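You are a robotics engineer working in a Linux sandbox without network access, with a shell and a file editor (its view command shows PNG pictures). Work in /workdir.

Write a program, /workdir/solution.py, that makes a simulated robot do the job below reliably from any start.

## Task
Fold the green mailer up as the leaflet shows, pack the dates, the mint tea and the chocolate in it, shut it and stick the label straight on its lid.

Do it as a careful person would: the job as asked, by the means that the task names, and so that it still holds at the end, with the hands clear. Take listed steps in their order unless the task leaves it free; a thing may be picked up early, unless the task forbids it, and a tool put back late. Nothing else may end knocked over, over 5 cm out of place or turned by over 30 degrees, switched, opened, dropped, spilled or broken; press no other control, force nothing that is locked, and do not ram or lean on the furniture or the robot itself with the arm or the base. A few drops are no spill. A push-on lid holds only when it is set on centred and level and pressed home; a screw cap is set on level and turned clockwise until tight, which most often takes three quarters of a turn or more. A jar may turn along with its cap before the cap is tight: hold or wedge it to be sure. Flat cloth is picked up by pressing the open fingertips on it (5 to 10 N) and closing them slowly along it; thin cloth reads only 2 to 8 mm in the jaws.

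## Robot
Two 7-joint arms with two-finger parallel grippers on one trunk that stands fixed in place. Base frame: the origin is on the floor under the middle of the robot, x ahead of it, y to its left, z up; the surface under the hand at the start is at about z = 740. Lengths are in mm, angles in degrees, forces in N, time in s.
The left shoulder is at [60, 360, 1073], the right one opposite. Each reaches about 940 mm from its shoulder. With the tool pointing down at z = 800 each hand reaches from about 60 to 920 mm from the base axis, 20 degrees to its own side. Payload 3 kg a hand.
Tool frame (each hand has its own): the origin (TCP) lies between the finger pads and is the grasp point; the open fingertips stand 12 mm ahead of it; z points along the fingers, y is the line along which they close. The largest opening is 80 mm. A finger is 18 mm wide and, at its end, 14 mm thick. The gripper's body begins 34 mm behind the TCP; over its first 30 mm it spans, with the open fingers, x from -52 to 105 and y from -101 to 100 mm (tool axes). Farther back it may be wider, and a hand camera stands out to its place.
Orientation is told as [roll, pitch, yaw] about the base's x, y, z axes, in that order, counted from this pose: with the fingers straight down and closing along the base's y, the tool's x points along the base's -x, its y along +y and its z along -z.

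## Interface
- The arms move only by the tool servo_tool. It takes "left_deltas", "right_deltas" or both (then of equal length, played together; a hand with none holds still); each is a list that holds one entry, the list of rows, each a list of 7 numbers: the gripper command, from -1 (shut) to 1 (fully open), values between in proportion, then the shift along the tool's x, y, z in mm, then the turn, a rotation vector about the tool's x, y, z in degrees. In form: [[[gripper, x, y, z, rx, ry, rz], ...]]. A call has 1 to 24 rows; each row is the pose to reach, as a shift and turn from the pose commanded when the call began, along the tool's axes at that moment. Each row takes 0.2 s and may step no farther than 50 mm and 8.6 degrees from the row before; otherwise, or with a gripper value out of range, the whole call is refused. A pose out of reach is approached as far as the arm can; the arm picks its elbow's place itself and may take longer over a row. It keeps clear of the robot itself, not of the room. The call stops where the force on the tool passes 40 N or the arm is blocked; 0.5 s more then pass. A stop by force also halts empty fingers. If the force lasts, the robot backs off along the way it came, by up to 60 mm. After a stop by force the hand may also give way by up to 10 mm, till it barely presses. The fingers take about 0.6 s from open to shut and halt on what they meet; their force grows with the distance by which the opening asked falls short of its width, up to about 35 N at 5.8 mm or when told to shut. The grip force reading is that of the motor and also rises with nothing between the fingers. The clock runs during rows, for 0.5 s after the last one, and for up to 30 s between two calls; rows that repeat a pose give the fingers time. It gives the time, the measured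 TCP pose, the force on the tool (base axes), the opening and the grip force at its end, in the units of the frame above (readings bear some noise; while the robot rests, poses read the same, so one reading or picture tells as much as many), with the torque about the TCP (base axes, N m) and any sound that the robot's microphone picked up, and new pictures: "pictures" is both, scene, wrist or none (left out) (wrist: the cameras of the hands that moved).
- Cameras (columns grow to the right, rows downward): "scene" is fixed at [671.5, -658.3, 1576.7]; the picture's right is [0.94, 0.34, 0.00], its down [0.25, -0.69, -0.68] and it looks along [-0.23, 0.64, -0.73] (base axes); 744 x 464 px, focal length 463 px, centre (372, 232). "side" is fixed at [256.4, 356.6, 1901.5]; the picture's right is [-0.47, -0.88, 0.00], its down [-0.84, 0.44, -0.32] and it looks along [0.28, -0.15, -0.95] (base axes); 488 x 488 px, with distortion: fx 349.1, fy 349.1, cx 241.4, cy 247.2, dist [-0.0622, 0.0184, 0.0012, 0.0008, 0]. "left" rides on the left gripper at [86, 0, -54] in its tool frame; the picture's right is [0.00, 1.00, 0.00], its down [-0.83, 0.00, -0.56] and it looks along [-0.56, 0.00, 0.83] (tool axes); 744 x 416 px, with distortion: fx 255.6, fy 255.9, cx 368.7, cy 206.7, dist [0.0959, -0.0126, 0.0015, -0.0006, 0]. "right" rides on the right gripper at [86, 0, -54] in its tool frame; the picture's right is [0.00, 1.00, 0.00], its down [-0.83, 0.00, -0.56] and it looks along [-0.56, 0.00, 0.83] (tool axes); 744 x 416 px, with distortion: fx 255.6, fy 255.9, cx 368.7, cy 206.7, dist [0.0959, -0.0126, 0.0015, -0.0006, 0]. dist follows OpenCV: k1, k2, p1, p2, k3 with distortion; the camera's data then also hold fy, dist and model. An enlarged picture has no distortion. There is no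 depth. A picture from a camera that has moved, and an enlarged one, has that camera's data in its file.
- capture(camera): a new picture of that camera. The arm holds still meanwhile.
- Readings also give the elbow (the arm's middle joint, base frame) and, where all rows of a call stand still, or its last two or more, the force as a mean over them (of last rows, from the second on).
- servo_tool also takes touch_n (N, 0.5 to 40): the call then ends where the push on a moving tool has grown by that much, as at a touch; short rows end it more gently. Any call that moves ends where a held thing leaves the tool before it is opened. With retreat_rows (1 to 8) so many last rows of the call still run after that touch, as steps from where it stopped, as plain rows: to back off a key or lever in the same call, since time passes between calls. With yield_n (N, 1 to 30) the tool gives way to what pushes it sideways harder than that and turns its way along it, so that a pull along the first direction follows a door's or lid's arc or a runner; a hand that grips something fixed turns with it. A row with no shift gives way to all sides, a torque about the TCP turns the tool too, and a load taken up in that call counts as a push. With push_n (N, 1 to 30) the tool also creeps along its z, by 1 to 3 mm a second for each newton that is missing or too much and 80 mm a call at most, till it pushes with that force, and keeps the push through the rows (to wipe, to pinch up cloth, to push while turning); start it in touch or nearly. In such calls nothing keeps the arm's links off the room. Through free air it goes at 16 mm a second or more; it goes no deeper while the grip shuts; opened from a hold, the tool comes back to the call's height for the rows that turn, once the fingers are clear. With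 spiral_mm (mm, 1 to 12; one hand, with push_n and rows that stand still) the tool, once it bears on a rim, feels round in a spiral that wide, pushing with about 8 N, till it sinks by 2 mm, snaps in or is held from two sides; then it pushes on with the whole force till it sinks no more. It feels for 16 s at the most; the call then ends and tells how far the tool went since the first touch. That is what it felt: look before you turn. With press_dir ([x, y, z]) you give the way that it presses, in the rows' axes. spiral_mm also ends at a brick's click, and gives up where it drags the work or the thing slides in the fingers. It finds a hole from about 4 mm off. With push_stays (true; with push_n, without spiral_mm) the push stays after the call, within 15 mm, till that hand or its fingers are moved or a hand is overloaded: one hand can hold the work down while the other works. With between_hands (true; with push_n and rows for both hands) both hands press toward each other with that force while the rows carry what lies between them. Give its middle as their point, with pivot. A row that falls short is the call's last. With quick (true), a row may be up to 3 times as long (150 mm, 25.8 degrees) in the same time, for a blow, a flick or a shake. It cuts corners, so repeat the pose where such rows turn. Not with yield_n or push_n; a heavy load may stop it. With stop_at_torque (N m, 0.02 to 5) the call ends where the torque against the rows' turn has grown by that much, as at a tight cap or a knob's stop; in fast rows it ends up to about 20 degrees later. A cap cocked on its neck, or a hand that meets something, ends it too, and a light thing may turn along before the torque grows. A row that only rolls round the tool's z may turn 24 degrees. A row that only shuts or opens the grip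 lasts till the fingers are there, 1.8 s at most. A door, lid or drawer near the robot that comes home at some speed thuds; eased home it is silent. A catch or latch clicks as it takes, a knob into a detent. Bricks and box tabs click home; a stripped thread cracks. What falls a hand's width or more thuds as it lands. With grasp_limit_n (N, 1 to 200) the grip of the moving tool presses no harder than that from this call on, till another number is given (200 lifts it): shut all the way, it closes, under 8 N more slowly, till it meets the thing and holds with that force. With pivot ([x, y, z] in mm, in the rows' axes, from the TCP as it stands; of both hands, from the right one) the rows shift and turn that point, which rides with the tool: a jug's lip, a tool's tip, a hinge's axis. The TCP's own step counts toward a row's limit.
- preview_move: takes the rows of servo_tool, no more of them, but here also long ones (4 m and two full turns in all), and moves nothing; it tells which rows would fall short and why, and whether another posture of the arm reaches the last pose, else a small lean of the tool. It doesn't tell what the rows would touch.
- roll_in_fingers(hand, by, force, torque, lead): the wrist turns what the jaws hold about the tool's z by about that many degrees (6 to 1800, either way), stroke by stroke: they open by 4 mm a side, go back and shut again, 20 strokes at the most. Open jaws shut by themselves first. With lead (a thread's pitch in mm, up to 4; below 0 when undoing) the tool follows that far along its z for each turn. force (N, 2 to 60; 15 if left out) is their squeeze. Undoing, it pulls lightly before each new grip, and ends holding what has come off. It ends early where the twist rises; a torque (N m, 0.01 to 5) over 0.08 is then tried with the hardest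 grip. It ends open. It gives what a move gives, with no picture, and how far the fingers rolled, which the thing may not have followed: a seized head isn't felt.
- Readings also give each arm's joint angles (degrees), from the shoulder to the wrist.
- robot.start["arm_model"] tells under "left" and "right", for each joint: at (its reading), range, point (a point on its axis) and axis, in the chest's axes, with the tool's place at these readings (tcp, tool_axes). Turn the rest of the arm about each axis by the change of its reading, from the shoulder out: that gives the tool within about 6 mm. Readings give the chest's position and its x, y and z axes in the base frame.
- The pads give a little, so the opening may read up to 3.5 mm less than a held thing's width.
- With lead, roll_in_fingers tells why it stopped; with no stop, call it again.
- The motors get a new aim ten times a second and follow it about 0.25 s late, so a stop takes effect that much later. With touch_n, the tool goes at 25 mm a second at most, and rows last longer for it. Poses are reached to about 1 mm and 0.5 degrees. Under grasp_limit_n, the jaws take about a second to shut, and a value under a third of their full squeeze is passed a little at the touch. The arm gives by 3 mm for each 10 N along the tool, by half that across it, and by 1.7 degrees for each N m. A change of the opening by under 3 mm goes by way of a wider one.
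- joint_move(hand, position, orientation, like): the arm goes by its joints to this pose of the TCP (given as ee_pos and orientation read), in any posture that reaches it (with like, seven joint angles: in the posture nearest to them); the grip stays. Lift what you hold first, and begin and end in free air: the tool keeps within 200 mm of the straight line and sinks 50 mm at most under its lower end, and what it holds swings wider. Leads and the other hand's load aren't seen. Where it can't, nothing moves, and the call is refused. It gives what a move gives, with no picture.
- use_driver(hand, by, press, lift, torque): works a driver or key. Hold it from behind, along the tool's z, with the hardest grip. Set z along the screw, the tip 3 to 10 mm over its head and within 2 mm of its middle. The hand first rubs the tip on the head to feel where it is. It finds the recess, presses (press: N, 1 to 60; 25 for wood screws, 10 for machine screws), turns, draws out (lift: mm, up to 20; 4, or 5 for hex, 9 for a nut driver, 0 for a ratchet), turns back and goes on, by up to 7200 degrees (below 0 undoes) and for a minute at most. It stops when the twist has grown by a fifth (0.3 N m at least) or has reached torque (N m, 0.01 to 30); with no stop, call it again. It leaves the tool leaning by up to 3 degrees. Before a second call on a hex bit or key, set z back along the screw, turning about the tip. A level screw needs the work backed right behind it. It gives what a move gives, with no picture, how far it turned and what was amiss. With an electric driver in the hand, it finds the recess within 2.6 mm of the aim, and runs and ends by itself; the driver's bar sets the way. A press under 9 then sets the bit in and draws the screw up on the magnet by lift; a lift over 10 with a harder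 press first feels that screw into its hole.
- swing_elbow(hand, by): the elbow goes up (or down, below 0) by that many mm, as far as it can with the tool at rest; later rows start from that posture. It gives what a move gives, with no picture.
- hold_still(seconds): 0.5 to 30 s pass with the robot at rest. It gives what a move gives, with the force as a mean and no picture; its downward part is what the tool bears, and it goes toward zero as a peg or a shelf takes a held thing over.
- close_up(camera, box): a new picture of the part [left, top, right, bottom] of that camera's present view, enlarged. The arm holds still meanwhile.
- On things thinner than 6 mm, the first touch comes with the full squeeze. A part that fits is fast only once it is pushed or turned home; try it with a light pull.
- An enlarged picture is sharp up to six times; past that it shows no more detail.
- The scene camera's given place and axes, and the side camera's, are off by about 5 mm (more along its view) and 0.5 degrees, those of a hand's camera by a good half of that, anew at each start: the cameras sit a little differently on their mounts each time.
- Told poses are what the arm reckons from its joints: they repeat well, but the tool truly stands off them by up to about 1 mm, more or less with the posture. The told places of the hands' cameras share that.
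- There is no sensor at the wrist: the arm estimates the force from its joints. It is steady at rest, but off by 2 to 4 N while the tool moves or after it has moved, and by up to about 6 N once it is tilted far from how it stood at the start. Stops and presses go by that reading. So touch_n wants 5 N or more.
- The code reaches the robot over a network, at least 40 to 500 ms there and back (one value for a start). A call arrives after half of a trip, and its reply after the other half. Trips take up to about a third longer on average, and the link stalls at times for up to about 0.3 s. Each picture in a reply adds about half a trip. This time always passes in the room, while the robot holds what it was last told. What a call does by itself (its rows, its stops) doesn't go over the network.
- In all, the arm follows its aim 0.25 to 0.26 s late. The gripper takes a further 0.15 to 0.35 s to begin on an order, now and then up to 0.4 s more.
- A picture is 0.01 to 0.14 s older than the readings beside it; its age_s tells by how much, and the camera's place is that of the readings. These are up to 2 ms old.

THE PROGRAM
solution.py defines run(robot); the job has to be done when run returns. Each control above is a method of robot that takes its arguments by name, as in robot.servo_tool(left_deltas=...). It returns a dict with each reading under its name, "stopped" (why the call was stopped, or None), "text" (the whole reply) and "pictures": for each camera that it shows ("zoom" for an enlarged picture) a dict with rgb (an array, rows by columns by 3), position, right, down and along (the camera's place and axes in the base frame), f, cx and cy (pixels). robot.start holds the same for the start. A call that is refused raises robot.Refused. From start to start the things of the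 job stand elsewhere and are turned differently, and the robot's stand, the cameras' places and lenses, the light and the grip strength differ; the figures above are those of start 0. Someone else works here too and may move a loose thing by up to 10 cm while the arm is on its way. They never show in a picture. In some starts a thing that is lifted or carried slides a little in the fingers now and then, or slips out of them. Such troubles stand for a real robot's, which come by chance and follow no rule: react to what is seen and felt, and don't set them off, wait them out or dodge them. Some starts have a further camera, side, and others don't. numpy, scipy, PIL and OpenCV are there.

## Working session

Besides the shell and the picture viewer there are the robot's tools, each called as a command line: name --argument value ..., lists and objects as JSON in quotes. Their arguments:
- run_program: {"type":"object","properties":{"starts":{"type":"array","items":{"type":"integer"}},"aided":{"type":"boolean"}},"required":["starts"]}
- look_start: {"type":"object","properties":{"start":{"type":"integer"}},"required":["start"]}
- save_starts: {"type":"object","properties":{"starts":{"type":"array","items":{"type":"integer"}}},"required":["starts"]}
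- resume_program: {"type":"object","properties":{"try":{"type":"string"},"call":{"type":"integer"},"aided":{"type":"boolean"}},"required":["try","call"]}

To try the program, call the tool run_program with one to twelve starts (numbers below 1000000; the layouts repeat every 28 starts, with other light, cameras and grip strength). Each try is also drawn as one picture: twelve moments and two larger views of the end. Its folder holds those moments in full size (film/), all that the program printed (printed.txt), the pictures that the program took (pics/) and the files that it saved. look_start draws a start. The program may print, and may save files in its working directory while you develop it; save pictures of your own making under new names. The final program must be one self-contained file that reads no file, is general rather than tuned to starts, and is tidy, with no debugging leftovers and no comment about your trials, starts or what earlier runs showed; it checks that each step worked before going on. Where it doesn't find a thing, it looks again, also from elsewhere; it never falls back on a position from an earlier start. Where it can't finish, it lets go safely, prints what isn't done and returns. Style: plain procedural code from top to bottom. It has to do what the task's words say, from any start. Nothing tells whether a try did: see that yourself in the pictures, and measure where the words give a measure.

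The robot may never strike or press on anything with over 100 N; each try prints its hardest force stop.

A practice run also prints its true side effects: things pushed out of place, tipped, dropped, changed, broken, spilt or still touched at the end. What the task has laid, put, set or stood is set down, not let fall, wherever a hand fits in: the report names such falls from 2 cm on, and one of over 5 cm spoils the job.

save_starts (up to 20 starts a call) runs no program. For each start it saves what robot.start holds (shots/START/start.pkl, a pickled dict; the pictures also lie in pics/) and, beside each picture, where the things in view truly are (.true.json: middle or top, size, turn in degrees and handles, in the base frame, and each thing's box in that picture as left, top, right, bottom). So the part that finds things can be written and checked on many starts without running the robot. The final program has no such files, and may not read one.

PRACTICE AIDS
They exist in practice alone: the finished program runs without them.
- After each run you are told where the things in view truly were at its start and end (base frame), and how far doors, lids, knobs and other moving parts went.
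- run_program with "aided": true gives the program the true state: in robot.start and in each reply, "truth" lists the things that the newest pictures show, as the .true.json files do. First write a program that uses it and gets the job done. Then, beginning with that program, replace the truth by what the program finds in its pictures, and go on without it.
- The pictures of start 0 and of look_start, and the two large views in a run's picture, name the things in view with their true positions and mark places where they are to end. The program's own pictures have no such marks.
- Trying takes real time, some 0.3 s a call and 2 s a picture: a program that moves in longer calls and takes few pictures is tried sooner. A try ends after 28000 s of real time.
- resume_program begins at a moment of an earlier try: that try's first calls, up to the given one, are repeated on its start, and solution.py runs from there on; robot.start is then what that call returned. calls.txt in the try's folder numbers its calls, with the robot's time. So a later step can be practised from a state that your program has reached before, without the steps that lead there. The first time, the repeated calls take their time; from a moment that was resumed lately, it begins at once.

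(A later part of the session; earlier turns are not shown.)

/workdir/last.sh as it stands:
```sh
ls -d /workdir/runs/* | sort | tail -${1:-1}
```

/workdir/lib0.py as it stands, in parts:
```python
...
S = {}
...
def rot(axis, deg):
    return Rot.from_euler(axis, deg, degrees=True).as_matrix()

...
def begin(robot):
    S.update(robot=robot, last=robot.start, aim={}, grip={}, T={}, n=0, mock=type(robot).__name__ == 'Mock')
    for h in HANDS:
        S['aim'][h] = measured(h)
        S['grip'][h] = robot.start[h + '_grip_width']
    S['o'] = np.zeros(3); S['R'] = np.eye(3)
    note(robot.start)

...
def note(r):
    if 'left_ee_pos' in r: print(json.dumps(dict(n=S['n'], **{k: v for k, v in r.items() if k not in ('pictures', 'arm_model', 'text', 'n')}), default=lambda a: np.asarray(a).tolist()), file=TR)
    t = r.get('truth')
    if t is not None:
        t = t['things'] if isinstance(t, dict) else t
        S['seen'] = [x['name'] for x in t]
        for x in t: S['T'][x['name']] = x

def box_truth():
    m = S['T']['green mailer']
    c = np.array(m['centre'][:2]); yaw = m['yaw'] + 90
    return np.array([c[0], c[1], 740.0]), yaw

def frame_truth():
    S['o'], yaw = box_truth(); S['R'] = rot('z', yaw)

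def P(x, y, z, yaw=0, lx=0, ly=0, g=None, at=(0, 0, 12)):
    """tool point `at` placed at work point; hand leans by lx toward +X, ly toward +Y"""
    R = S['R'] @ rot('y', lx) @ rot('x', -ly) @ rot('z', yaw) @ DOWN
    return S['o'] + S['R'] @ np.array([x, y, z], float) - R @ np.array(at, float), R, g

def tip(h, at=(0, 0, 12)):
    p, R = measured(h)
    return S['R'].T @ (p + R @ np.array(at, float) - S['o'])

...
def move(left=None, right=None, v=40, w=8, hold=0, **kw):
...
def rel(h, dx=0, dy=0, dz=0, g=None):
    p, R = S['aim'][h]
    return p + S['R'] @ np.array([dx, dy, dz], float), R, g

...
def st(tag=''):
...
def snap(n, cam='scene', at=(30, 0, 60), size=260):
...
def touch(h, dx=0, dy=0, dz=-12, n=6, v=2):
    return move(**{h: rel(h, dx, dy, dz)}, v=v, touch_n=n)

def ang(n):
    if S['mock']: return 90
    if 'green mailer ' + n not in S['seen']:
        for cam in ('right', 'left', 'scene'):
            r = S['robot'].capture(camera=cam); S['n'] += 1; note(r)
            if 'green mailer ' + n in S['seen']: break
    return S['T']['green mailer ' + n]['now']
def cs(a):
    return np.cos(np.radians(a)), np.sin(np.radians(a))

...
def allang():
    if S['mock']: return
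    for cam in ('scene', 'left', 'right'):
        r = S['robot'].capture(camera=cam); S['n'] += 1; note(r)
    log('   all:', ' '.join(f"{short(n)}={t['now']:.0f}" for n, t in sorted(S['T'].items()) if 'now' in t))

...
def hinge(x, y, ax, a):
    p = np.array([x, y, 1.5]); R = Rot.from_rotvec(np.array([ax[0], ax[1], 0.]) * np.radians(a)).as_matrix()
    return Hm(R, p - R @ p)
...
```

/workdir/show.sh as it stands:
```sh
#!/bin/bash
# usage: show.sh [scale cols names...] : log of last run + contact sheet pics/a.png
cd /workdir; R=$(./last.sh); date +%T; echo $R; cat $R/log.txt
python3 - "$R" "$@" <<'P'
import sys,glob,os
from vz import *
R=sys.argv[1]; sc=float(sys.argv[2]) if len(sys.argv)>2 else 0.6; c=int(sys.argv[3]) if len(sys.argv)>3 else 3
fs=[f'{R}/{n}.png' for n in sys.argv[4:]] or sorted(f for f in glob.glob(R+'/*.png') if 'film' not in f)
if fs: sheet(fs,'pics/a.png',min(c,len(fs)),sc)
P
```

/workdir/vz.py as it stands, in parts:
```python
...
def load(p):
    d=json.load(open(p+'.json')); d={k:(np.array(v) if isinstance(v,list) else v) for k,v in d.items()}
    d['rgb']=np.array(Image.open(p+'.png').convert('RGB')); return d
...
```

View /workdir/start0/pics/000_scene.png

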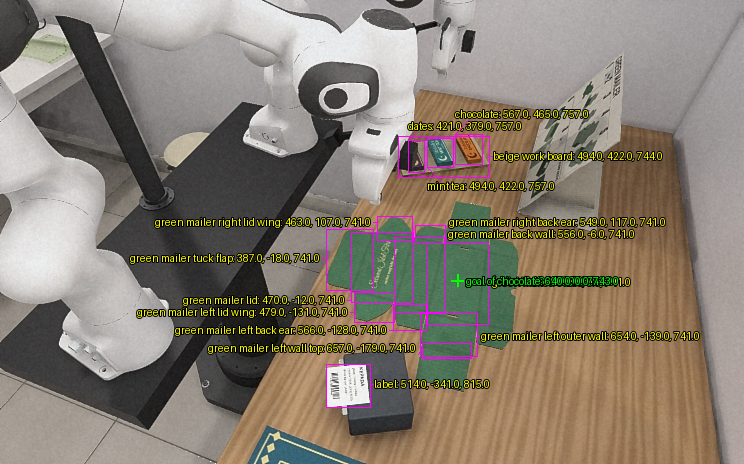

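```bash
cd /workdir && ls pics runs runs/024_start25 && cat runs/024_start25/log.txt && cat shots/25/pics/*scene*.true.json | head -c 3500; nproc; free -g
```

```text
pics:
a.png
blank.png
f.png
lay.png
leaf.png
m0.png

runs:
003_start2
004_start2
005_start25
006_start4
007_start4
008_start4
009_start4
010_start4
011_start4
012_start4
013_start4
014_start4
015_start4
016_start4
017_start4
018_start4
019_start12
019_start4
020_start4
021_start25
022_start25
023_start25
024_start25

runs/024_start25:
calls.txt
film
film.png
log.txt
pics
printed.txt
solution.py
trace.jsonl
[5] press t=10 L[-9.5,150.1,3.4] F[-3,5,20] g79 R[-140.3,-100.3,149.8] F[1,0,-1] g0 box[1,0,1] y-93 t0
[7] pre t=16 L[-8.9,149.9,3.6] F[0,3,19] g80 R[-133.0,-32.5,0.9] F[-7,-3,1] g0 box[4,0,1] y-92 t0
[8] 40 t=18 L[-7.1,149.6,3.7] F[3,2,20] g80 R[-120.5,-32.2,39.6] F[-10,-4,0] g0 box[11,1,13] y-90 t6 FW=19 LBE=6 LFE=4 LLW=4 LOW=6
[11] pre t=25 L[-12.1,150.8,3.6] F[4,1,19] g80 R[-134.9,-31.8,-0.1] F[-17,-2,3] g0 box[2,1,1] y-90 t0 FW=2 LBE=1 LFE=1 LLW=1 LOW=0
[12] 40 t=28 R[-117.3,-31.6,39.7] F[-8,-2,0] g0 box[8,2,6] y-89 t2 FW=31 LBE=2 LOW=2
[13] 90 t=31 R[-68.9,-29.8,59.4] F[-4,1,2] g0 box[8,2,1] y-89 t0 FW=81 LOW=0
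[14] rest t=33 R[-139.7,-30.4,46.6] F[-1,-1,0] g0 box[7,1,1] y-89 t0 FW=39
[18] pre t=44 R[301.7,-58.5,2.5] F[5,-2,-1] g0 box[-2,0,2] y-90 t0
[20] 40 t=51 L[-13.8,149.9,3.5] F[1,0,20] g80 R[246.1,-55.9,152.7] F[-1,1,-1] g0 box[-3,0,1] y-90 t0
[23] pre t=58 R[301.4,-59.3,3.6] F[9,-4,0] g0 box[-2,0,1] y-90 t0
[25] 40 t=64 R[244.7,-56.6,150.9] F[4,-2,0] g0 box[-2,0,3] y-90 t1 L=17 TF=7
[31] pre t=73 L[-13.8,150.0,3.6] F[-4,4,19] g80 R[299.1,-59.3,4.4] F[11,-5,1] g0 box[-6,0,1] y-92 t0 BW=3 L=3 TF=0
[32] 40 t=78 R[242.5,-55.4,149.3] F[1,0,-1] g0 L=16 TF=5
{"time_s": 0.0, "things": [{"name": "green mailer", "centre": [501.0, -42.0, 741.0], "size": [206.0, 103.0, 3.0], "yaw": -93.0, "tilt": 0, "foot_top_z": [740.0, 743.0], "box": [335, 237, 419, 272]}, {"name": "dates", "centre": [560.0, 454.0, 757.0], "size": [120.0, 45.0, 16.0], "yaw": 14.0, "tilt": 0, "foot_top_z": [749.0, 765.0], "box": [171, 217, 193, 258]}, {"name": "green mailer inside", "top": [505.0, -42.0, 743.0], "size": [162.0, 76.0], "yaw": -93.0}, {"name": "mint tea", "centre": [581.0, 372.0, 757.0], "size": [110.0, 46.0, 16.0], "yaw": 14.0, "tilt": 0, "foot_top_z": [749.0, 765.0], "box": [207, 212, 228, 250]}, {"name": "chocolate", "centre": [601.0, 289.0, 757.0], "size": [120.0, 42.0, 16.0], "yaw": 14.0, "tilt": 0, "foot_top_z": [749.0, 765.0], "box": [240, 205, 261, 244]}, {"name": "label", "centre": [585.0, -425.0, 815.0], "size": [70.0, 70.0, 0.0], "yaw": -108.0, "tilt": 0, "foot_top_z": [815.0, 816.0], "box": [511, 195, 540, 219]}, {"name": "green mailer right lid wing", "centre": [668.0, -171.0, 741.0], "handles": [[675.0, -200.0, 741.0]], "moves": "turns", "axis": [-1.0, 0.06, 0.0], "pivot": [669.0, -144.0, 741.0], "now": 0.0, "shut_open": [90.0, 0.0], "box": [410, 195, 433, 218]}, {"name": "green mailer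 lid", "centre": [676.0, -52.0, 741.0], "moves": "turns", "axis": [-0.06, -1.0, 0.0], "pivot": [626.0, -49.0, 741.0], "now": -0.0, "shut_open": [90.0, 0.0], "box": [344, 192, 411, 218]}, {"name": "green mailer back wall", "centre": [590.0, -47.0, 741.0], "moves": "turns", "axis": [-0.06, -1.0, 0.0], "pivot": [553.0, -45.0, 741.0], "now": -0.0, "shut_open": [90.0, 0.0], "box": [339, 217, 416, 239]}, {"name": "green mailer right back ear", "centre": [581.0, -170.0, 741.0], "handles": [[576.0, -186.0, 741.0]], "moves": "turns", "axis": [-1.0, 0.06, 0.0], "pivot": [584.0, -147.0, 741.0], "now": 0.0, "shut_open": [90.0, 0.0], "box": [414, 219, 434, 239]}, {"name": "green mailer tuck flap", "centre": [758.0, -57.0, 741.0], "handles": [[783.0, -58.0, 741.0]], "moves": "turns", "axis": [-0.06, -1.0, 0.0], "pivot": [725.0, -55.0, 741.0], "now": -0.0, "shut_open": [90.0, 0.0], "box": [348, 177, 408, 193]}, {"name": "beige work board", "centre": [581.0, 372.0, 744.0], "size": [140.0, 250.0, 9.0], "yaw": 14.0, "tilt": 0, "foot_top_z": [740.0, 749.0], "box": [166, 205, 270, 265]}, {"name": "green mailer right outer wall", "centre": [493.0, -182.0, 741.0], "moves": "turns", "axis": [-1.0, 0.06, 0.0], "pivot": [495.0, -145.0, 741.0], "now": -0.0, "shut_open": [90.0, 0.0], "box": [417, 239, 450, 273]}, {"name": "green mailer right wall top", "centre": [491.0, -222.0, 741.0], "moves": "turns", "axis": [-1.0, 0.06, 0.0], "pivot": [491.0, -218.0, 741.0], "now": 0.0, "shut_open": [90.0, 0.0], "box": [445, 240, 452, 272]}, {"name": "green mailer left lid wing", "centre": [682.0, 66.0, 741.0], "handles": [[692.0, 95.0, 741.0]], "moves": "turns", "axis": [1.0, -0.06, 0.0], "pivot": [679.0, 40.0, 741.0], "now": 0.0, "shut_open": [90.0, 0.0], "box": [323, 194, 346, 217]}, {"name": "green mailer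 left back ear", "centre": [595.0, 75.0, 741.0], "handles": [[592.0, 92.0, 741.0]], "moves": "turns", "axis": [1.0, -0.06, 0.0], "pivot": [596.0, 52.0, 741.0], "now": 0.0, "shut_open": [90.0, 0.0], "box": [321, 217, 341, 237]}]}2
               total        used        free      shared  buff/cache   available
Mem:               3           0           3           0           0           3
Swap:              0           0           0
```

View /workdir/pics/leaf.png

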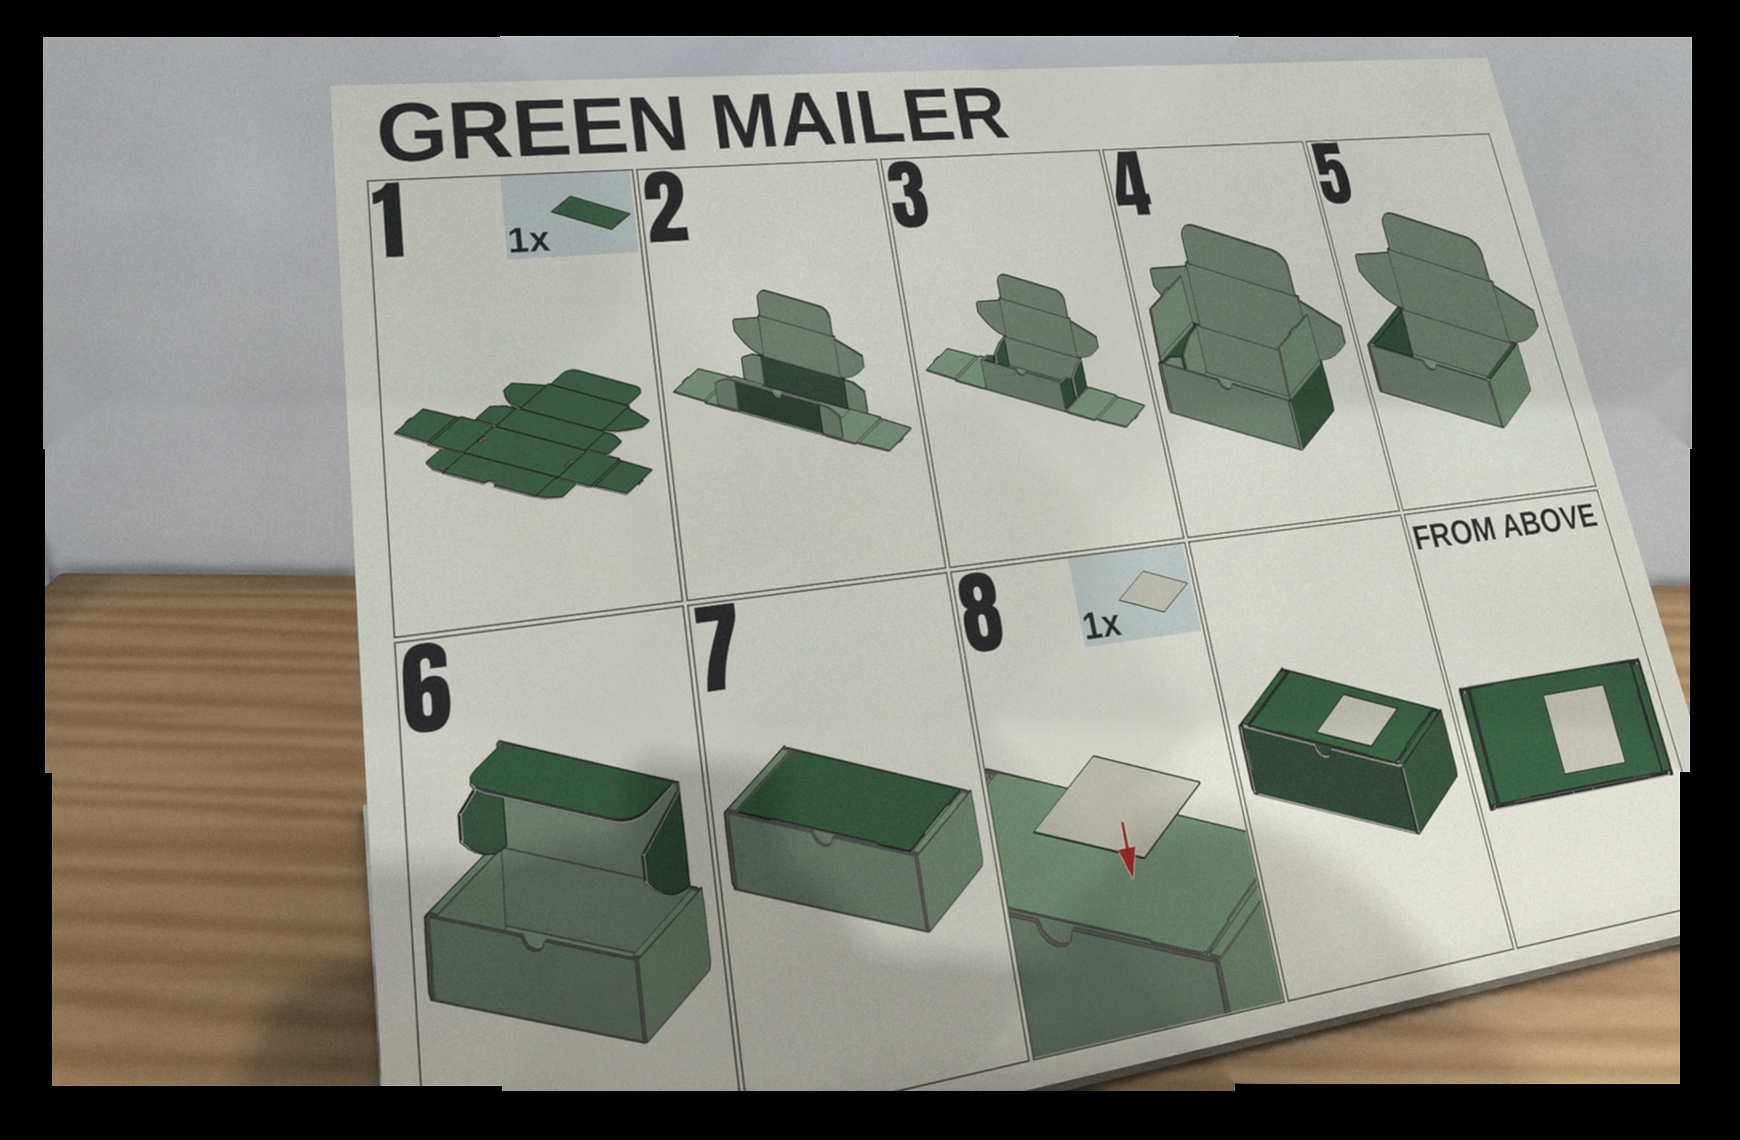

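View /workdir/runs/024_start25/film.png

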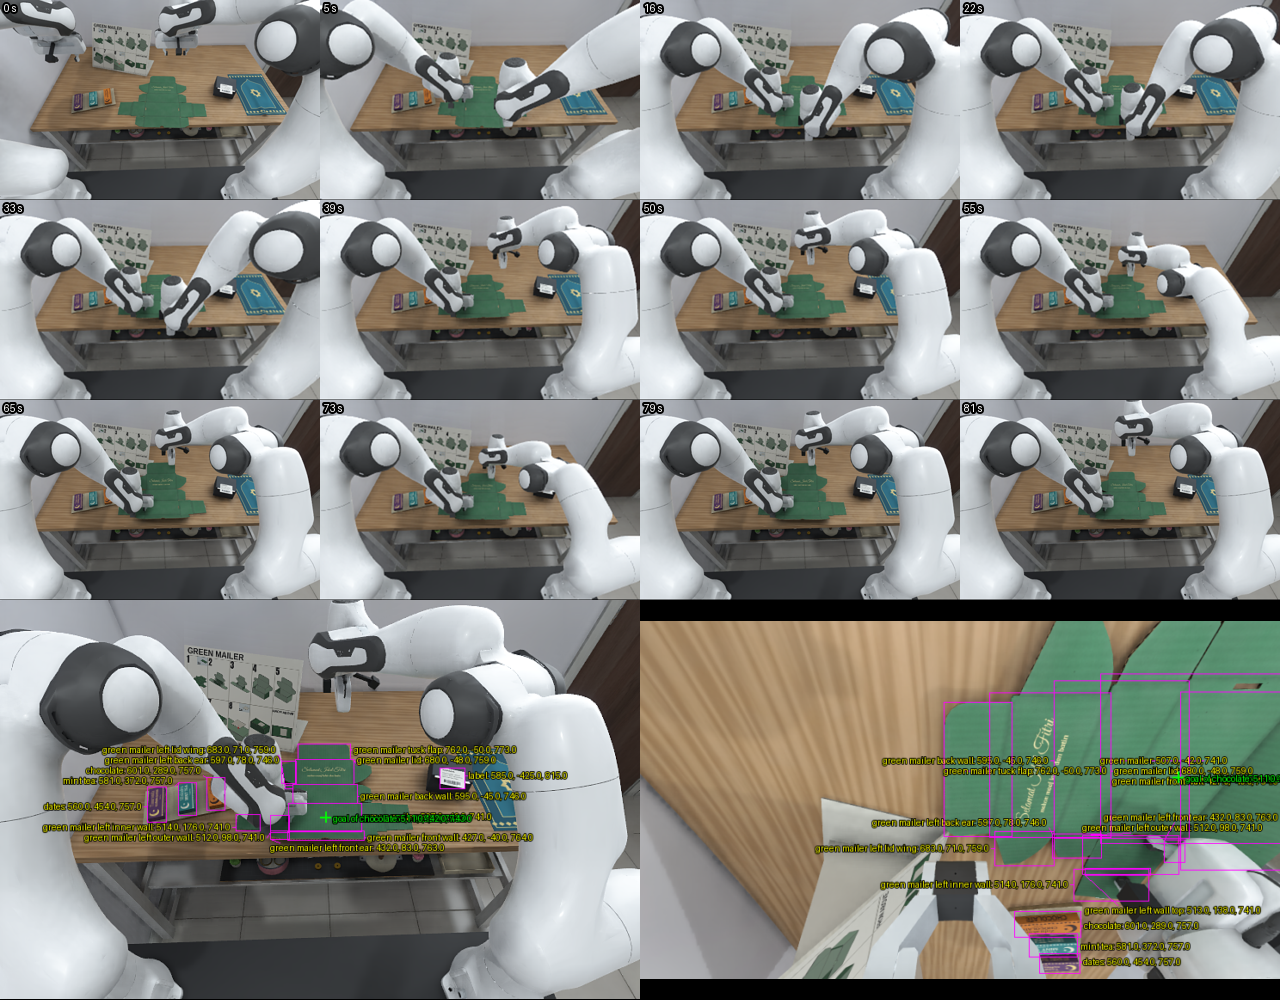

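View /workdir/pics/blank.png

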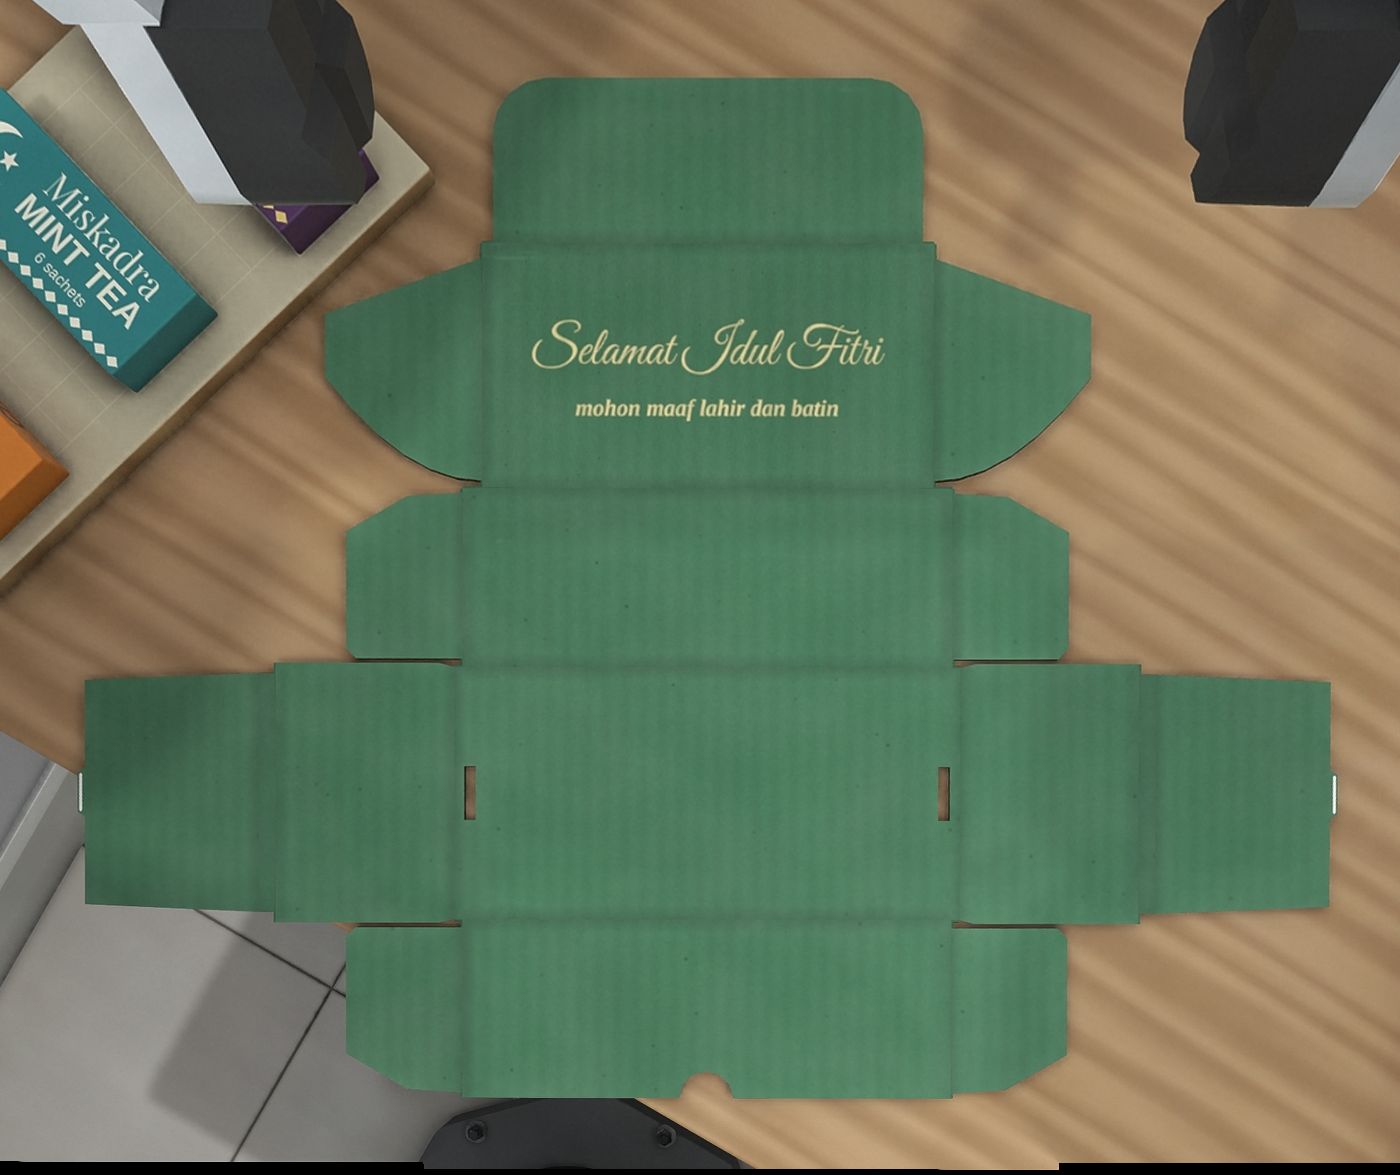

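View /workdir/pics/lay.png

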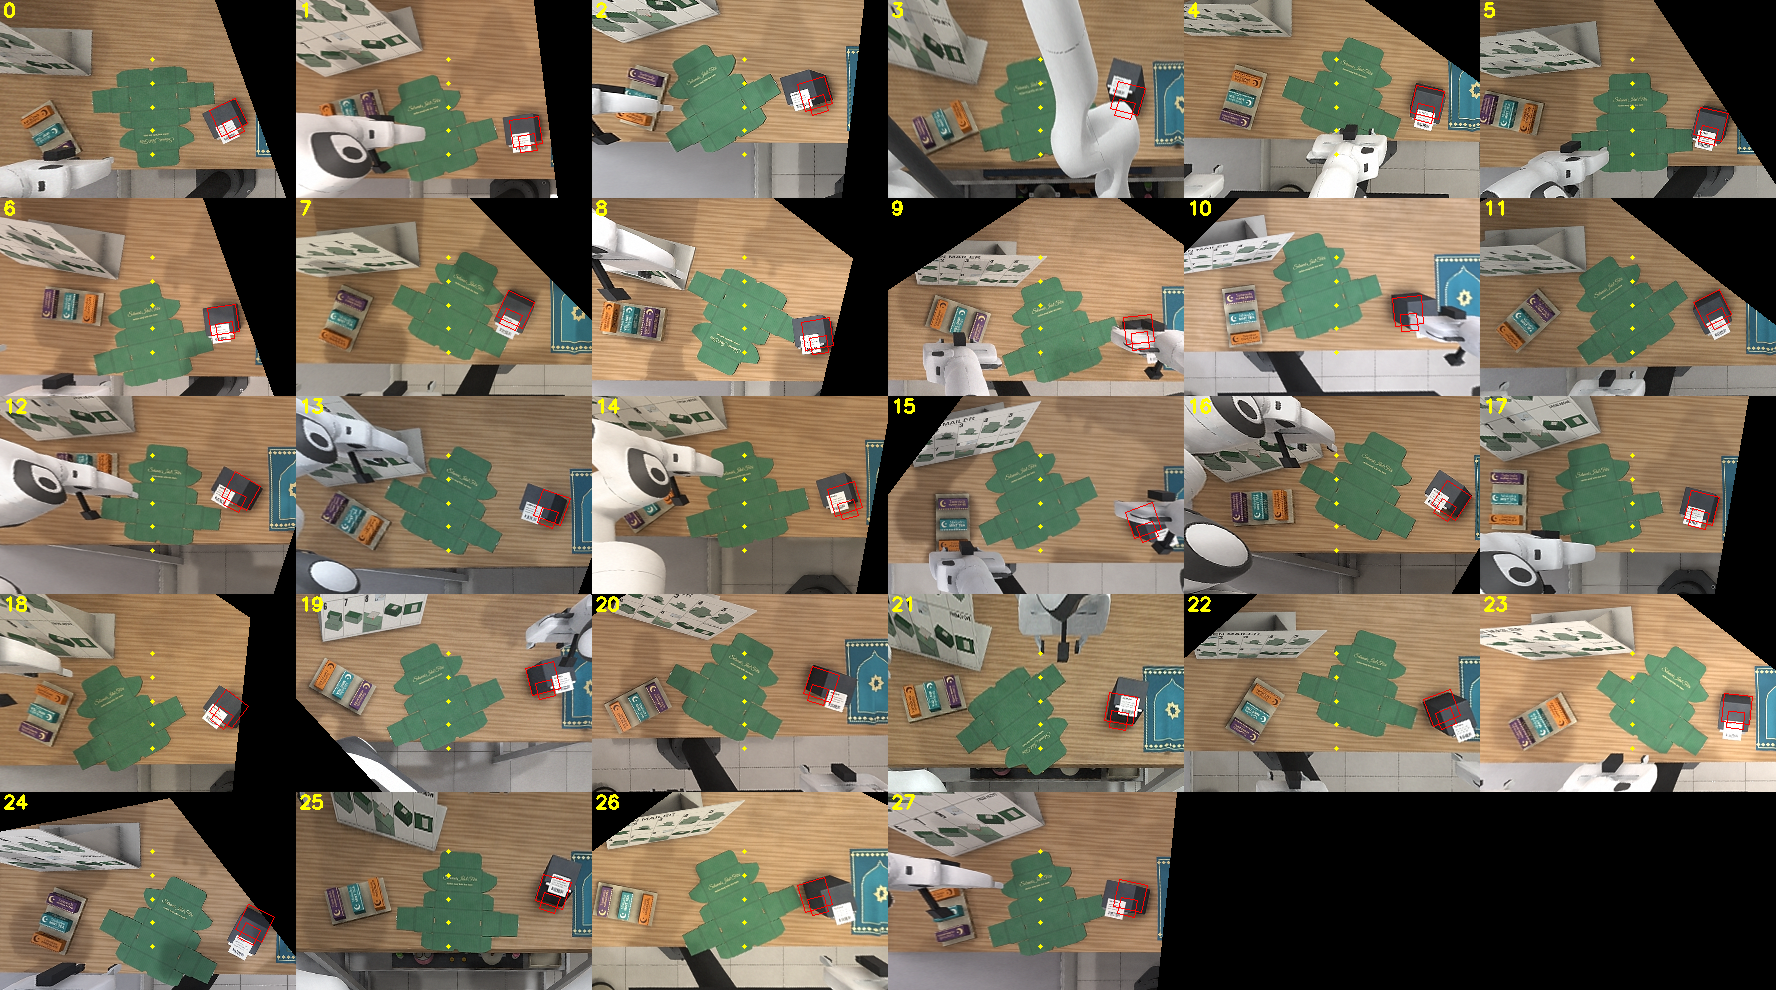

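```bash
cd /workdir && cut -c1-200 runs/020_start4/log.txt | head -40; ls exp; python3 -c "
import json
for t in json.load(open('shots/5/pics/000_scene.true.json'))['things']:
    if 'green' not in t['name'] or t['name']=='green mailer': print(t['name'],t['centre'],t.get('size'),t.get('yaw'))"
```

```text
[4] press t=82 L[19.8,190.7,2.4] F[-7,0,16] g80 R[-110.1,-59.7,100.2] F[-1,2,-4] g0 box[0,0,2] y-104 t0 FW=64
[5] 90 t=85 L[20.2,190.7,2.6] F[-5,-1,15] g80 R[-67.9,-50.2,59.4] F[-4,-1,0] g0 box[1,0,2] y-104 t0 FW=88
[6] 110 False t=87 L[21.3,190.5,2.5] F[-4,-1,15] g80 R[-48.2,-50.0,56.7] F[-4,-1,1] g0 box[7,1,2] y-103 t0 FW=100
[7] 130 False t=89 L[21.3,190.4,2.5] F[-3,-1,17] g80 R[-30.4,-49.4,48.3] F[-4,0,3] g0 box[7,1,2] y-103 t0 FW=120
[8] 140 False t=90 L[21.3,190.4,2.5] F[-4,-1,16] g80 R[-22.9,-49.2,42.2] F[-2,1,4] g0 box[7,1,2] y-103 t0 FW=131
[9] 150 False t=91 L[21.3,190.4,2.5] F[-3,-1,15] g80 R[-17.4,-49.0,36.6] F[-5,-1,11] g0 box[7,1,1] y-103 t0 FW=139 LFE=-3 RFE=-3
[10] 160 False t=92 L[21.3,190.5,2.6] F[-2,-2,14] g80 R[-11.9,-48.3,32.8] F[-7,-1,17] g0 box[9,1,1] y-102 t0 FW=143 LFE=-11 RFE=-11
[11] 168 False t=93 L[21.4,190.5,2.5] F[-3,0,15] g80 R[-9.0,-48.2,28.9] F[-9,-3,26] g0 box[9,1,1] y-102 t0 FW=147 LFE=-20 RFE=-20
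[12] 174 False t=94 L[21.4,190.5,2.5] F[-2,0,15] g80 R[-7.3,-48.0,25.8] F[-11,-5,31] g0 box[9,1,1] y-102 t0 FW=150 LFE=-28 RFE=-28
[13] 179 False t=95 L[21.4,190.5,2.5] F[-2,1,15] g80 R[-5.6,-48.1,22.5] F[-10,-5,34] g0 box[9,1,1] y-102 t0 FW=154 LFE=-39 RFE=-39
[14] 183 False t=96 L[21.4,190.5,2.5] F[-3,1,15] g80 R[-3.9,-47.8,18.6] F[-6,-4,32] g0 box[9,1,1] y-102 t0 FW=159 LFE=-57 RFE=-57
[18] rest t=103 L[21.5,190.4,2.4] F[-2,-1,15] g80 R[-119.7,-50.2,60.5] F[-1,-1,-2] g0 box[10,1,2] y-102 t0 FW=91 LFE=-36 RFE=-36
[21] ear 0 t=109 L[18.1,188.5,2.5] F[-1,1,15] g80 R[-60.2,-133.6,54.4] F[-1,1,-2] g0 box[0,0,2] y-102 t0 FW=95 LFE=-36 RFE=-4
[22] ear 45 t=111 L[18.2,188.9,2.5] F[-1,1,15] g80 R[-33.6,-131.5,54.5] F[-2,1,-2] g0 box[4,1,2] y-100 t0 FW=112 LFE=-36
[23] ear 90 t=113 L[18.2,189.0,2.5] F[-1,1,14] g80 R[-16.4,-109.4,54.5] F[-1,0,-2] g0 box[6,1,2] y-100 t0 FW=124 LFE=-36 RFE=-2
[24] ear 120 t=115 L[18.2,189.0,2.3] F[-4,1,16] g80 R[-15.7,-92.0,54.5] F[0,-1,-1] g0 box[7,1,2] y-100 t0 FW=125 LFE=-35 RFE=-9
[25] ear 135 t=116 L[18.2,189.0,2.3] F[-4,1,16] g80 R[-19.3,-83.2,54.6] F[-1,-1,-1] g0 box[7,1,2] y-100 t0 FW=122 LFE=-35 RFE=-14
[26] ear 150 t=117 L[18.2,189.0,2.4] F[-4,1,16] g80 R[-24.2,-75.6,54.5] F[0,-1,-1] g0 box[7,1,2] y-100 t0 FW=119 LFE=-35 RFE=-14
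[27] ear 165 t=118 L[18.2,188.9,2.4] F[-4,1,16] g80 R[-31.7,-69.3,54.3] F[-1,2,0] g0 box[7,1,2] y-100 t0 FW=112 LFE=-35 RFE=-14
[28] ear 175 t=120 L[18.2,188.9,2.4] F[-4,2,16] g80 R[-37.2,-66.6,53.9] F[-1,1,-1] g0 box[7,1,2] y-100 t0 FW=107 LFE=-35 RFE=-14
[29] ear 183 t=121 L[18.2,188.9,2.4] F[-4,2,16] g80 R[-42.1,-65.7,53.8] F[-1,2,-1] g0 box[7,1,2] y-100 t0 FW=102 LFE=-35 RFE=-14
[31] ear rest t=123 L[18.3,188.9,2.5] F[-2,1,14] g80 R[-41.6,-64.7,113.9] F[-1,0,-1] g0 box[7,1,2] y-100 t0 FW=91 LFE=-35 RFE=-14
e1.py
e10.py
e11.py
e12.py
e2.py
e3.py
e4.py
e5.py
e6.py
e7.py
e8.py
e9.py
ops.py
green mailer [445.0, 16.0, 741.0] [206.0, 103.0, 3.0] -88.0
dates [592.0, 603.0, 757.0] [120.0, 45.0, 16.0] -13.0
mint tea [573.0, 520.0, 757.0] [110.0, 46.0, 16.0] -13.0
chocolate [553.0, 438.0, 757.0] [120.0, 42.0, 16.0] -13.0
label [482.0, -319.0, 815.0] [70.0, 70.0, 0.0] -104.0
```

```bash
cd /workdir && cat > exp/ops.py <<'E'
def nm(s): return 'left' if s>0 else 'right'
def wall_name(f): return 'front wall' if f<0 else 'back wall'
def hold(h,x,y,f=26,**kw):
    move(**{h:[P(x,y,60,**kw),P(x,y,12,**kw)]}); touch(h)
    R=S['aim'][h][1]
    move(**{h:rel(h)},hold=5,push_n=f,push_stays=True,press_dir=(R.T@[0,0,-1.]).tolist()); st('hold')
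def holdA(s,y=125):
    frame_truth(); h=nm(s)
    move(**{h:[rel(h,dz=max(0,110-tip(h)[2])),P(-22,s*230,130,0,lx=12,g=80),P(-22,s*y,70,0,lx=12)]}); hold(h,-22,s*y,lx=12)
def holdB(s):
    h=nm(s); move(**{h:[rel(h,dz=30),rel(h,dz=100,dy=s*260-tip(h)[1])]}); frame_truth()
    move(**{h:[P(0,s*260,110,-s*90,ly=s*15,g=70)]}); hold(h,0,s*172,yaw=-s*90,ly=s*15)
def wall_pose(f,s,a,r,Y,lx=0,ly=0,dyaw=0,z=0.7):
    c,n=cs(a)
    return P(f*(51.3+r*c+1.5*n),s*Y,z+r*n,-s*(90-dyaw),lx=lx,ly=s*ly,g=0,at=(0,-s*f*15,12))
def raise_wall(f,s):
    h=nm(s); L,Y,dy=(73,45,0) if f<0 else (154,126,19)
    for pre in ((9,11,13) if f<0 else (6,8,10)):
        frame_truth(); r=L-pre
        W=lambda a,r:wall_pose(f,s,a,r,Y,-2*f,0 if f<0 else np.clip((a-20)/2,0,15),dy*max(0,1-a/40))
        p=W(0,L+5); move(**{h:[(p[0]+[0,0,z],)+p[1:] for z in (120,10)]})
        move(**{h:[W(0,L+4),W(0,r)]},v=2); st('pre')
        move(**{h:[W(a,r) for a in (3,6,10,20,30,40)]},v=8); st('40')
        if ang(wall_name(f))>20: break
        move(**{h:rel(h,dz=50,dx=f*20)})
    else: return False
    move(**{h:[W(a,r+(L-r-16)*min(1,(a-45)/35)) for a in (50,60,70,80,90)]},v=8); st('90')
    move(**{h:[W(a,L-16+max(0,70-a)*0.75) for a in (80,70,60,50,40,32)]},v=12); st('rest')
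    return True
def over_wall(f,s,wait=0):
    h=nm(s); L,Y,ly=(73,25,0) if f<0 else (154,126,15)
    frame_truth(); a0=ang(wall_name(f)) if not S['mock'] else 44
    def E(a,out,z): return P(f*(51.3+(L-1)*cs(a)[0]+out),s*Y,(L-1)*cs(a)[1]+z,-s*90,ly=s*ly,g=0,at=(0,-s*f*15,12))
    move(**{h:[E(a0,15,50),E(a0,15,-14)]})
    aa=list(np.arange(a0,85,10))
    move(**{h:[E(a,0,-15) for a in aa]+[wall_pose(f,s,a,L-18,Y,0,ly) for a in (90,100,110,120,130,140,146 if f<0 else 150)]},v=6 if f<0 else 12); st('over')
    if wait and not S['mock']: S['last']=S['robot'].hold_still(seconds=wait); S['n']+=1; note(S['last']); st('waited')
    move(**{h:[wall_pose(f,s,a,L-18,Y,0,ly) for a in (130,120,110,100,90)]+[E(80,0,-15),E(70,0,-15),E(60,5,-10)]},v=12); st('rest')
    move(**{h:rel(h,dz=50)})
def ear(f,s):
    h=nm(s); frame_truth(); w=ang(wall_name(f)) if not S['mock'] else 70
    def Q(e,r,dw=0,dy=0,back=0,dz=0):
        T=hinge(f*51.3,0,(0,-f),w+dw)@hinge(0,s*100,(s,0),e)
        p=T[:3,:3]@[f*(51.3+32),s*(100+r),1.5-1.5*cs(min(e,90))[1]]+T[:3,3]
        return P(p[0]-f*back,p[1]+s*dy,p[2]+dz,0,lx=-5 if f>0 else 0,g=80,at=(0,-s*55,12))
    move(**{h:[Q(0,46.5,0,15,45,60),Q(0,46.5,0,15,20),Q(0,46.5,0,4,0)]})
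    move(**{h:[Q(0,46.5,0,-3,4),Q(8,46.5,10,-5,4)]},v=2); st('pre')
    move(**{h:[Q(e,r,8,0,4) for e,r in ((20,43),(35,44),(50,46))]},v=4); st('50')
    move(**{h:[Q(70,46,5,0,2),Q(90,38,5,0,8.8)]+[Q(e,36,3,0,8.8) for e in (105,120,135,145)]},v=5); st('145')
    move(**{h:[Q(e,36,0,0,8.8) for e in (130,110,90)]+[Q(70,46,0,3,2),Q(60,46,0,6,4)]},v=8); st('rest')
    move(**{h:rel(h,dz=60,dx=-10*f)})
E
cat > exp/e13.py <<'E'
def run(robot):
    begin(robot); frame_truth(); s=1; h=nm(s)
    move(**{nm(-s):P(-22,-s*200,200,0,g=80),h:P(100,s*200,200,-s*90,g=0)},v=50,w=8.5)
    holdA(-s)
    if not raise_wall(1,s): return
    move(**{h:[rel(h,dz=40,dy=s*100),P(-140,s*200,150,-s*90)]})
    if not raise_wall(-1,s): return
    move(**{h:rel(h,dz=70)})
    holdB(-s)
    over_wall(-1,s,20)
    move(**{h:[P(-100,s*240,150,-s*90),P(190,s*240,170,-s*90)]})
    over_wall(1,s)
    move(**{h:[P(130,s*270,200,-s*90),P(-30,s*270,150,0,g=80)]})
    ear(-1,s); ear(1,s); allang(); snap('a')
E
cat lib0.py exp/ops.py exp/e13.py > solution.py && time python3 mock.py 5
```

```text
11 line [242]  SHORT((22.6), 'left', 15) limit(0, 'left', 'j4')
12 line [243, 206]  limit(2, 'left', 'j4')
15 line [243, 212]  arms(29.9, 'blk', 'body', 9)
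16 line [243, 213]  arms(33.4, 'l6', 'l5b', 2)
28 line [247]  limit(0, 'left', 'j4')
calls 46 time 136
real	0m1.493s
user	0m1.553s
sys	0m0.061s
```

```bash
cd /workdir && sed -i 's/rel(h,dz=40,dy=s\*100),P(-140,s\*200,150,-s\*90)/rel(h,dz=100,dy=s*60),P(-110,s*90,150,-s*90)/; s/P(-100,s\*240,150,-s\*90),P(190/P(-50,s*240,150,-s*90),P(190/' exp/e13.py && cat lib0.py exp/ops.py exp/e13.py > solution.py && python3 mock.py 5
```

```text
15 line [243, 212]  arms(29.9, 'blk', 'body', 9)
16 line [243, 213]  arms(33.3, 'l6', 'l5b', 2)
calls 46 time 136
```

run_program --starts '[5]' --aided true

```text
start 5: the program ran to its end; ended at 49 s after 26 calls; force stops 0; side effects: parcel is still touched; parcel right side is still touched; parcel right roll is still touched; picture: runs/025_start5/film.png
truly, at the start (base frame, mm): green mailer middle [445.0, 16.0, 741.0], turned -88.0 degrees; dates middle [592.0, 603.0, 757.0], turned -13.0 degrees; green mailer inside top [449.0, 16.0, 743.0], turned -88.0 degrees; mint tea middle [573.0, 520.0, 757.0], turned -13.0 degrees; chocolate middle [553.0, 438.0, 757.0], turned -13.0 degrees; label middle [482.0, -319.0, 815.0], turned -104.0 degrees; green mailer back wall middle [533.0, 19.0, 741.0], turned to -0.0 degrees (shut 90.0, open 0.0); green mailer lid middle [619.0, 22.0, 741.0], turned to -0.0 degrees (shut 90.0, open 0.0); green mailer right back ear middle [535.0, -104.0, 741.0], turned to 0.0 degrees (shut 90.0, open 0.0); green mailer right lid wing middle [622.0, -97.0, 741.0], turned to 0.0 degrees (shut 90.0, open 0.0); green mailer left back ear middle [527.0, 142.0, 741.0], turned to 0.0 degrees (shut 90.0, open 0.0); green mailer right outer wall middle [449.0, -124.0, 741.0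], turned to -0.0 degrees (shut 90.0, open 0.0); green mailer left lid wing middle [614.0, 141.0, 741.0], turned to 0.0 degrees (shut 90.0, open 0.0); green mailer front wall middle [357.0, 13.0, 741.0], turned to -0.0 degrees (shut 90.0, open 0.0); green mailer left outer wall middle [440.0, 156.0, 741.0], turned to -0.0 degrees (shut 90.0, open 0.0); green mailer tuck flap middle [702.0, 25.0, 741.0], turned to -0.0 degrees (shut 90.0, open 0.0)
truly, at the end (base frame, mm): green mailer middle [438.0, 16.0, 741.0], turned -85.0 degrees; dates middle [592.0, 603.0, 757.0], turned -13.0 degrees; green mailer inside top [442.0, 17.0, 743.0], turned -85.0 degrees; mint tea middle [573.0, 520.0, 757.0], turned -13.0 degrees; chocolate middle [553.0, 438.0, 757.0], turned -13.0 degrees; label middle [482.0, -319.0, 815.0], turned -104.0 degrees; green mailer right outer wall middle [450.0, -123.0, 741.0], turned to -0.0 degrees (shut 90.0, open 0.0); green mailer right wall top middle [453.0, -163.0, 741.0], turned to 0.5 degrees (shut 90.0, open 0.0); green mailer right front ear middle [362.0, -113.0, 742.0], turned to 0.3 degrees (shut 90.0, open 0.0); green mailer right inner wall middle [456.0, -202.0, 742.0], turned to -0.0 degrees (shut 90.0, open 0.0); green mailer right back ear middle [534.0, -99.0, 748.0], turned to 0.0 degrees (shut 90.0, open 0.0); green mailer left lid wing middle [600.0, 149.0, 763.0], turned to 0.8 degrees (shut 90.0, open 0.0); green mailer front wall middle [351.0, 9.0, 742.0], turned to 0.0 degrees (shut 90.0, open 0.0); green mailer back wall middle [526.0, 24.0, 748.0], turned to 10.6 degrees (shut 90.0, open 0.0); green mailer tuck flap middle [692.0, 38.0, 775.0], turned to 0.0 degrees (shut 90.0, open 0.0); green mailer lid middle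 [610.0, 31.0, 763.0], turned to -1.8 degrees (shut 90.0, open 0.0)
truly, parts that move: green mailer back wall turns from 90 (shut) to 0 (open) degrees: -0 at the start, -0 to 10.6 on the way, 10.6 at the end; green mailer lid turns from 90 (shut) to 0 (open) degrees: -0 at the start, -2 to 12.8 on the way, -1.8 at the end; green mailer right back ear turns from 90 (shut) to 0 (open) degrees: 0 at the start, 0 to 0 on the way, 0 at the end; green mailer right lid wing turns from 90 (shut) to 0 (open) degrees: 0 at the start, 0 to 0 on the way, 0 at the end; green mailer left back ear turns from 90 (shut) to 0 (open) degrees: 0 at the start, 0 to 0 on the way, -0 at the end; green mailer right outer wall turns from 90 (shut) to 0 (open) degrees: -0 at the start, -0 to -0 on the way, -0 at the end; green mailer left lid wing turns from 90 (shut) to 0 (open) degrees: 0 at the start, -1 to 11.3 on the way, 0.8 at the end; green mailer front wall turns from 90 (shut) to 0 (open) degrees: -0 at the start, -0 to -0 on the way, 0 at the end
```

```bash
cd /workdir && ./show.sh 1
```

```text
12:16:17
/workdir/runs/025_start5
[5] hold t=12 L[99.8,199.8,200.2] F[0,0,0] g0 R[-21.5,-125.0,5.0] F[-8,-5,26] g80 box[0,0,1] y-88 t0
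[7] pre t=18 L[215.6,133.3,2.0] F[4,3,0] g0 box[-1,1,1] y-88 t0
[8] 40 t=22 L[182.3,128.3,97.3] F[6,4,-1] g0 LLW=11 L=13
[14] pre t=30 L[215.8,134.3,3.1] F[9,6,1] g0 R[-20.0,-125.7,4.9] F[-6,-4,26] g80 box[-2,0,1] y-87 t0 LLW=-1 L=-2
[15] 40 t=34 L[179.4,126.3,94.8] F[3,-1,-2] g0 LLW=7 L=8
[21] pre t=43 L[214.1,136.3,3.0] F[14,7,3] g0 box[-4,-1,1] y-85 t0 LLW=-1 L=-2
[22] 40 t=46 L[177.8,126.1,93.4] F[4,-1,-1] g0 R[-19.5,-125.8,4.7] F[-2,-5,25] g80 LLW=5 L=7
```

```bash
cd /workdir && python3 - <<'E'
s=open('lib0.py').read()
s=s.replace("""        for x in t: S['T'][x['name']] = x
""","""        for x in t: S['T'][x['name']] = x
        G = 'green mailer '; m = S['T'].get(G[:-1])
        for w, f in (('back', 1), ('front', -1)):
            if G + w + ' wall' in S['seen'] or not m: continue
            R = rot('z', m['yaw'] + 90); a = None
            for k in ('left', 'right'):
                if G + f'{k} {w} ear' in S['seen']:
                    v = R.T @ (np.array(S['T'][G + f'{k} {w} ear']['pivot']) - m['centre']); u = R.T @ S['T'][G + f'{k} {w} ear']['axis']
                    u = u * np.sign(u @ (v - [f * 51.3, v[1], 0])); a = np.degrees(np.arctan2(u[2], f * u[0]))
            if a is None and f > 0 and G + 'lid' in S['seen']:
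                v = R.T @ (np.array(S['T'][G + 'lid']['pivot']) - m['centre']); a = np.degrees(np.arctan2(v[2], v[0] - 51.3))
            if a is not None: S['T'][G + w + ' wall'] = dict(now=a); S['seen'].append(G + w + ' wall')
""")
open('lib0.py','w').write(s)
E
cat lib0.py exp/ops.py exp/e13.py > solution.py && python3 mock.py 5; python3 - <<'E'
import json
for l in open('/workdir/runs/025_start5/trace.jsonl'):
    r=json.loads(l); t=r['truth']; t=t['things'] if isinstance(t,dict) else t
    if r['n'] in (0,5,8,9,10,11,12): print(r['n'],[''.join(w[0] for w in x['name'].split()[2:]).upper() or x['name'][:5] for x in t])
E
```

```text
15 line [254, 223]  arms(29.9, 'blk', 'body', 9)
16 line [254, 224]  arms(33.3, 'l6', 'l5b', 2)
calls 46 time 136
0 ['green', 'dates', 'I', 'mint ', 'choco', 'label', 'BW', 'L', 'RBE', 'RLW', 'LBE', 'ROW', 'LLW', 'FW', 'LOW', 'TF']
5 ['green', 'dates', 'I', 'mint ', 'choco', 'label', 'ROW', 'RWT', 'RFE', 'RIW', 'RBE', 'FW', 'BW', 'RLW', 'LBE', 'L']
8 ['green', 'dates', 'I', 'mint ', 'choco', 'label', 'ROW', 'LLW', 'RWT', 'RFE', 'RIW', 'RBE', 'TF', 'LBE', 'L', 'FW']
12 ['green', 'dates', 'I', 'mint ', 'choco', 'label', 'ROW', 'RWT', 'RFE', 'RIW', 'RBE', 'FW', 'LLW', 'BW', 'RLW', 'LBE']
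```

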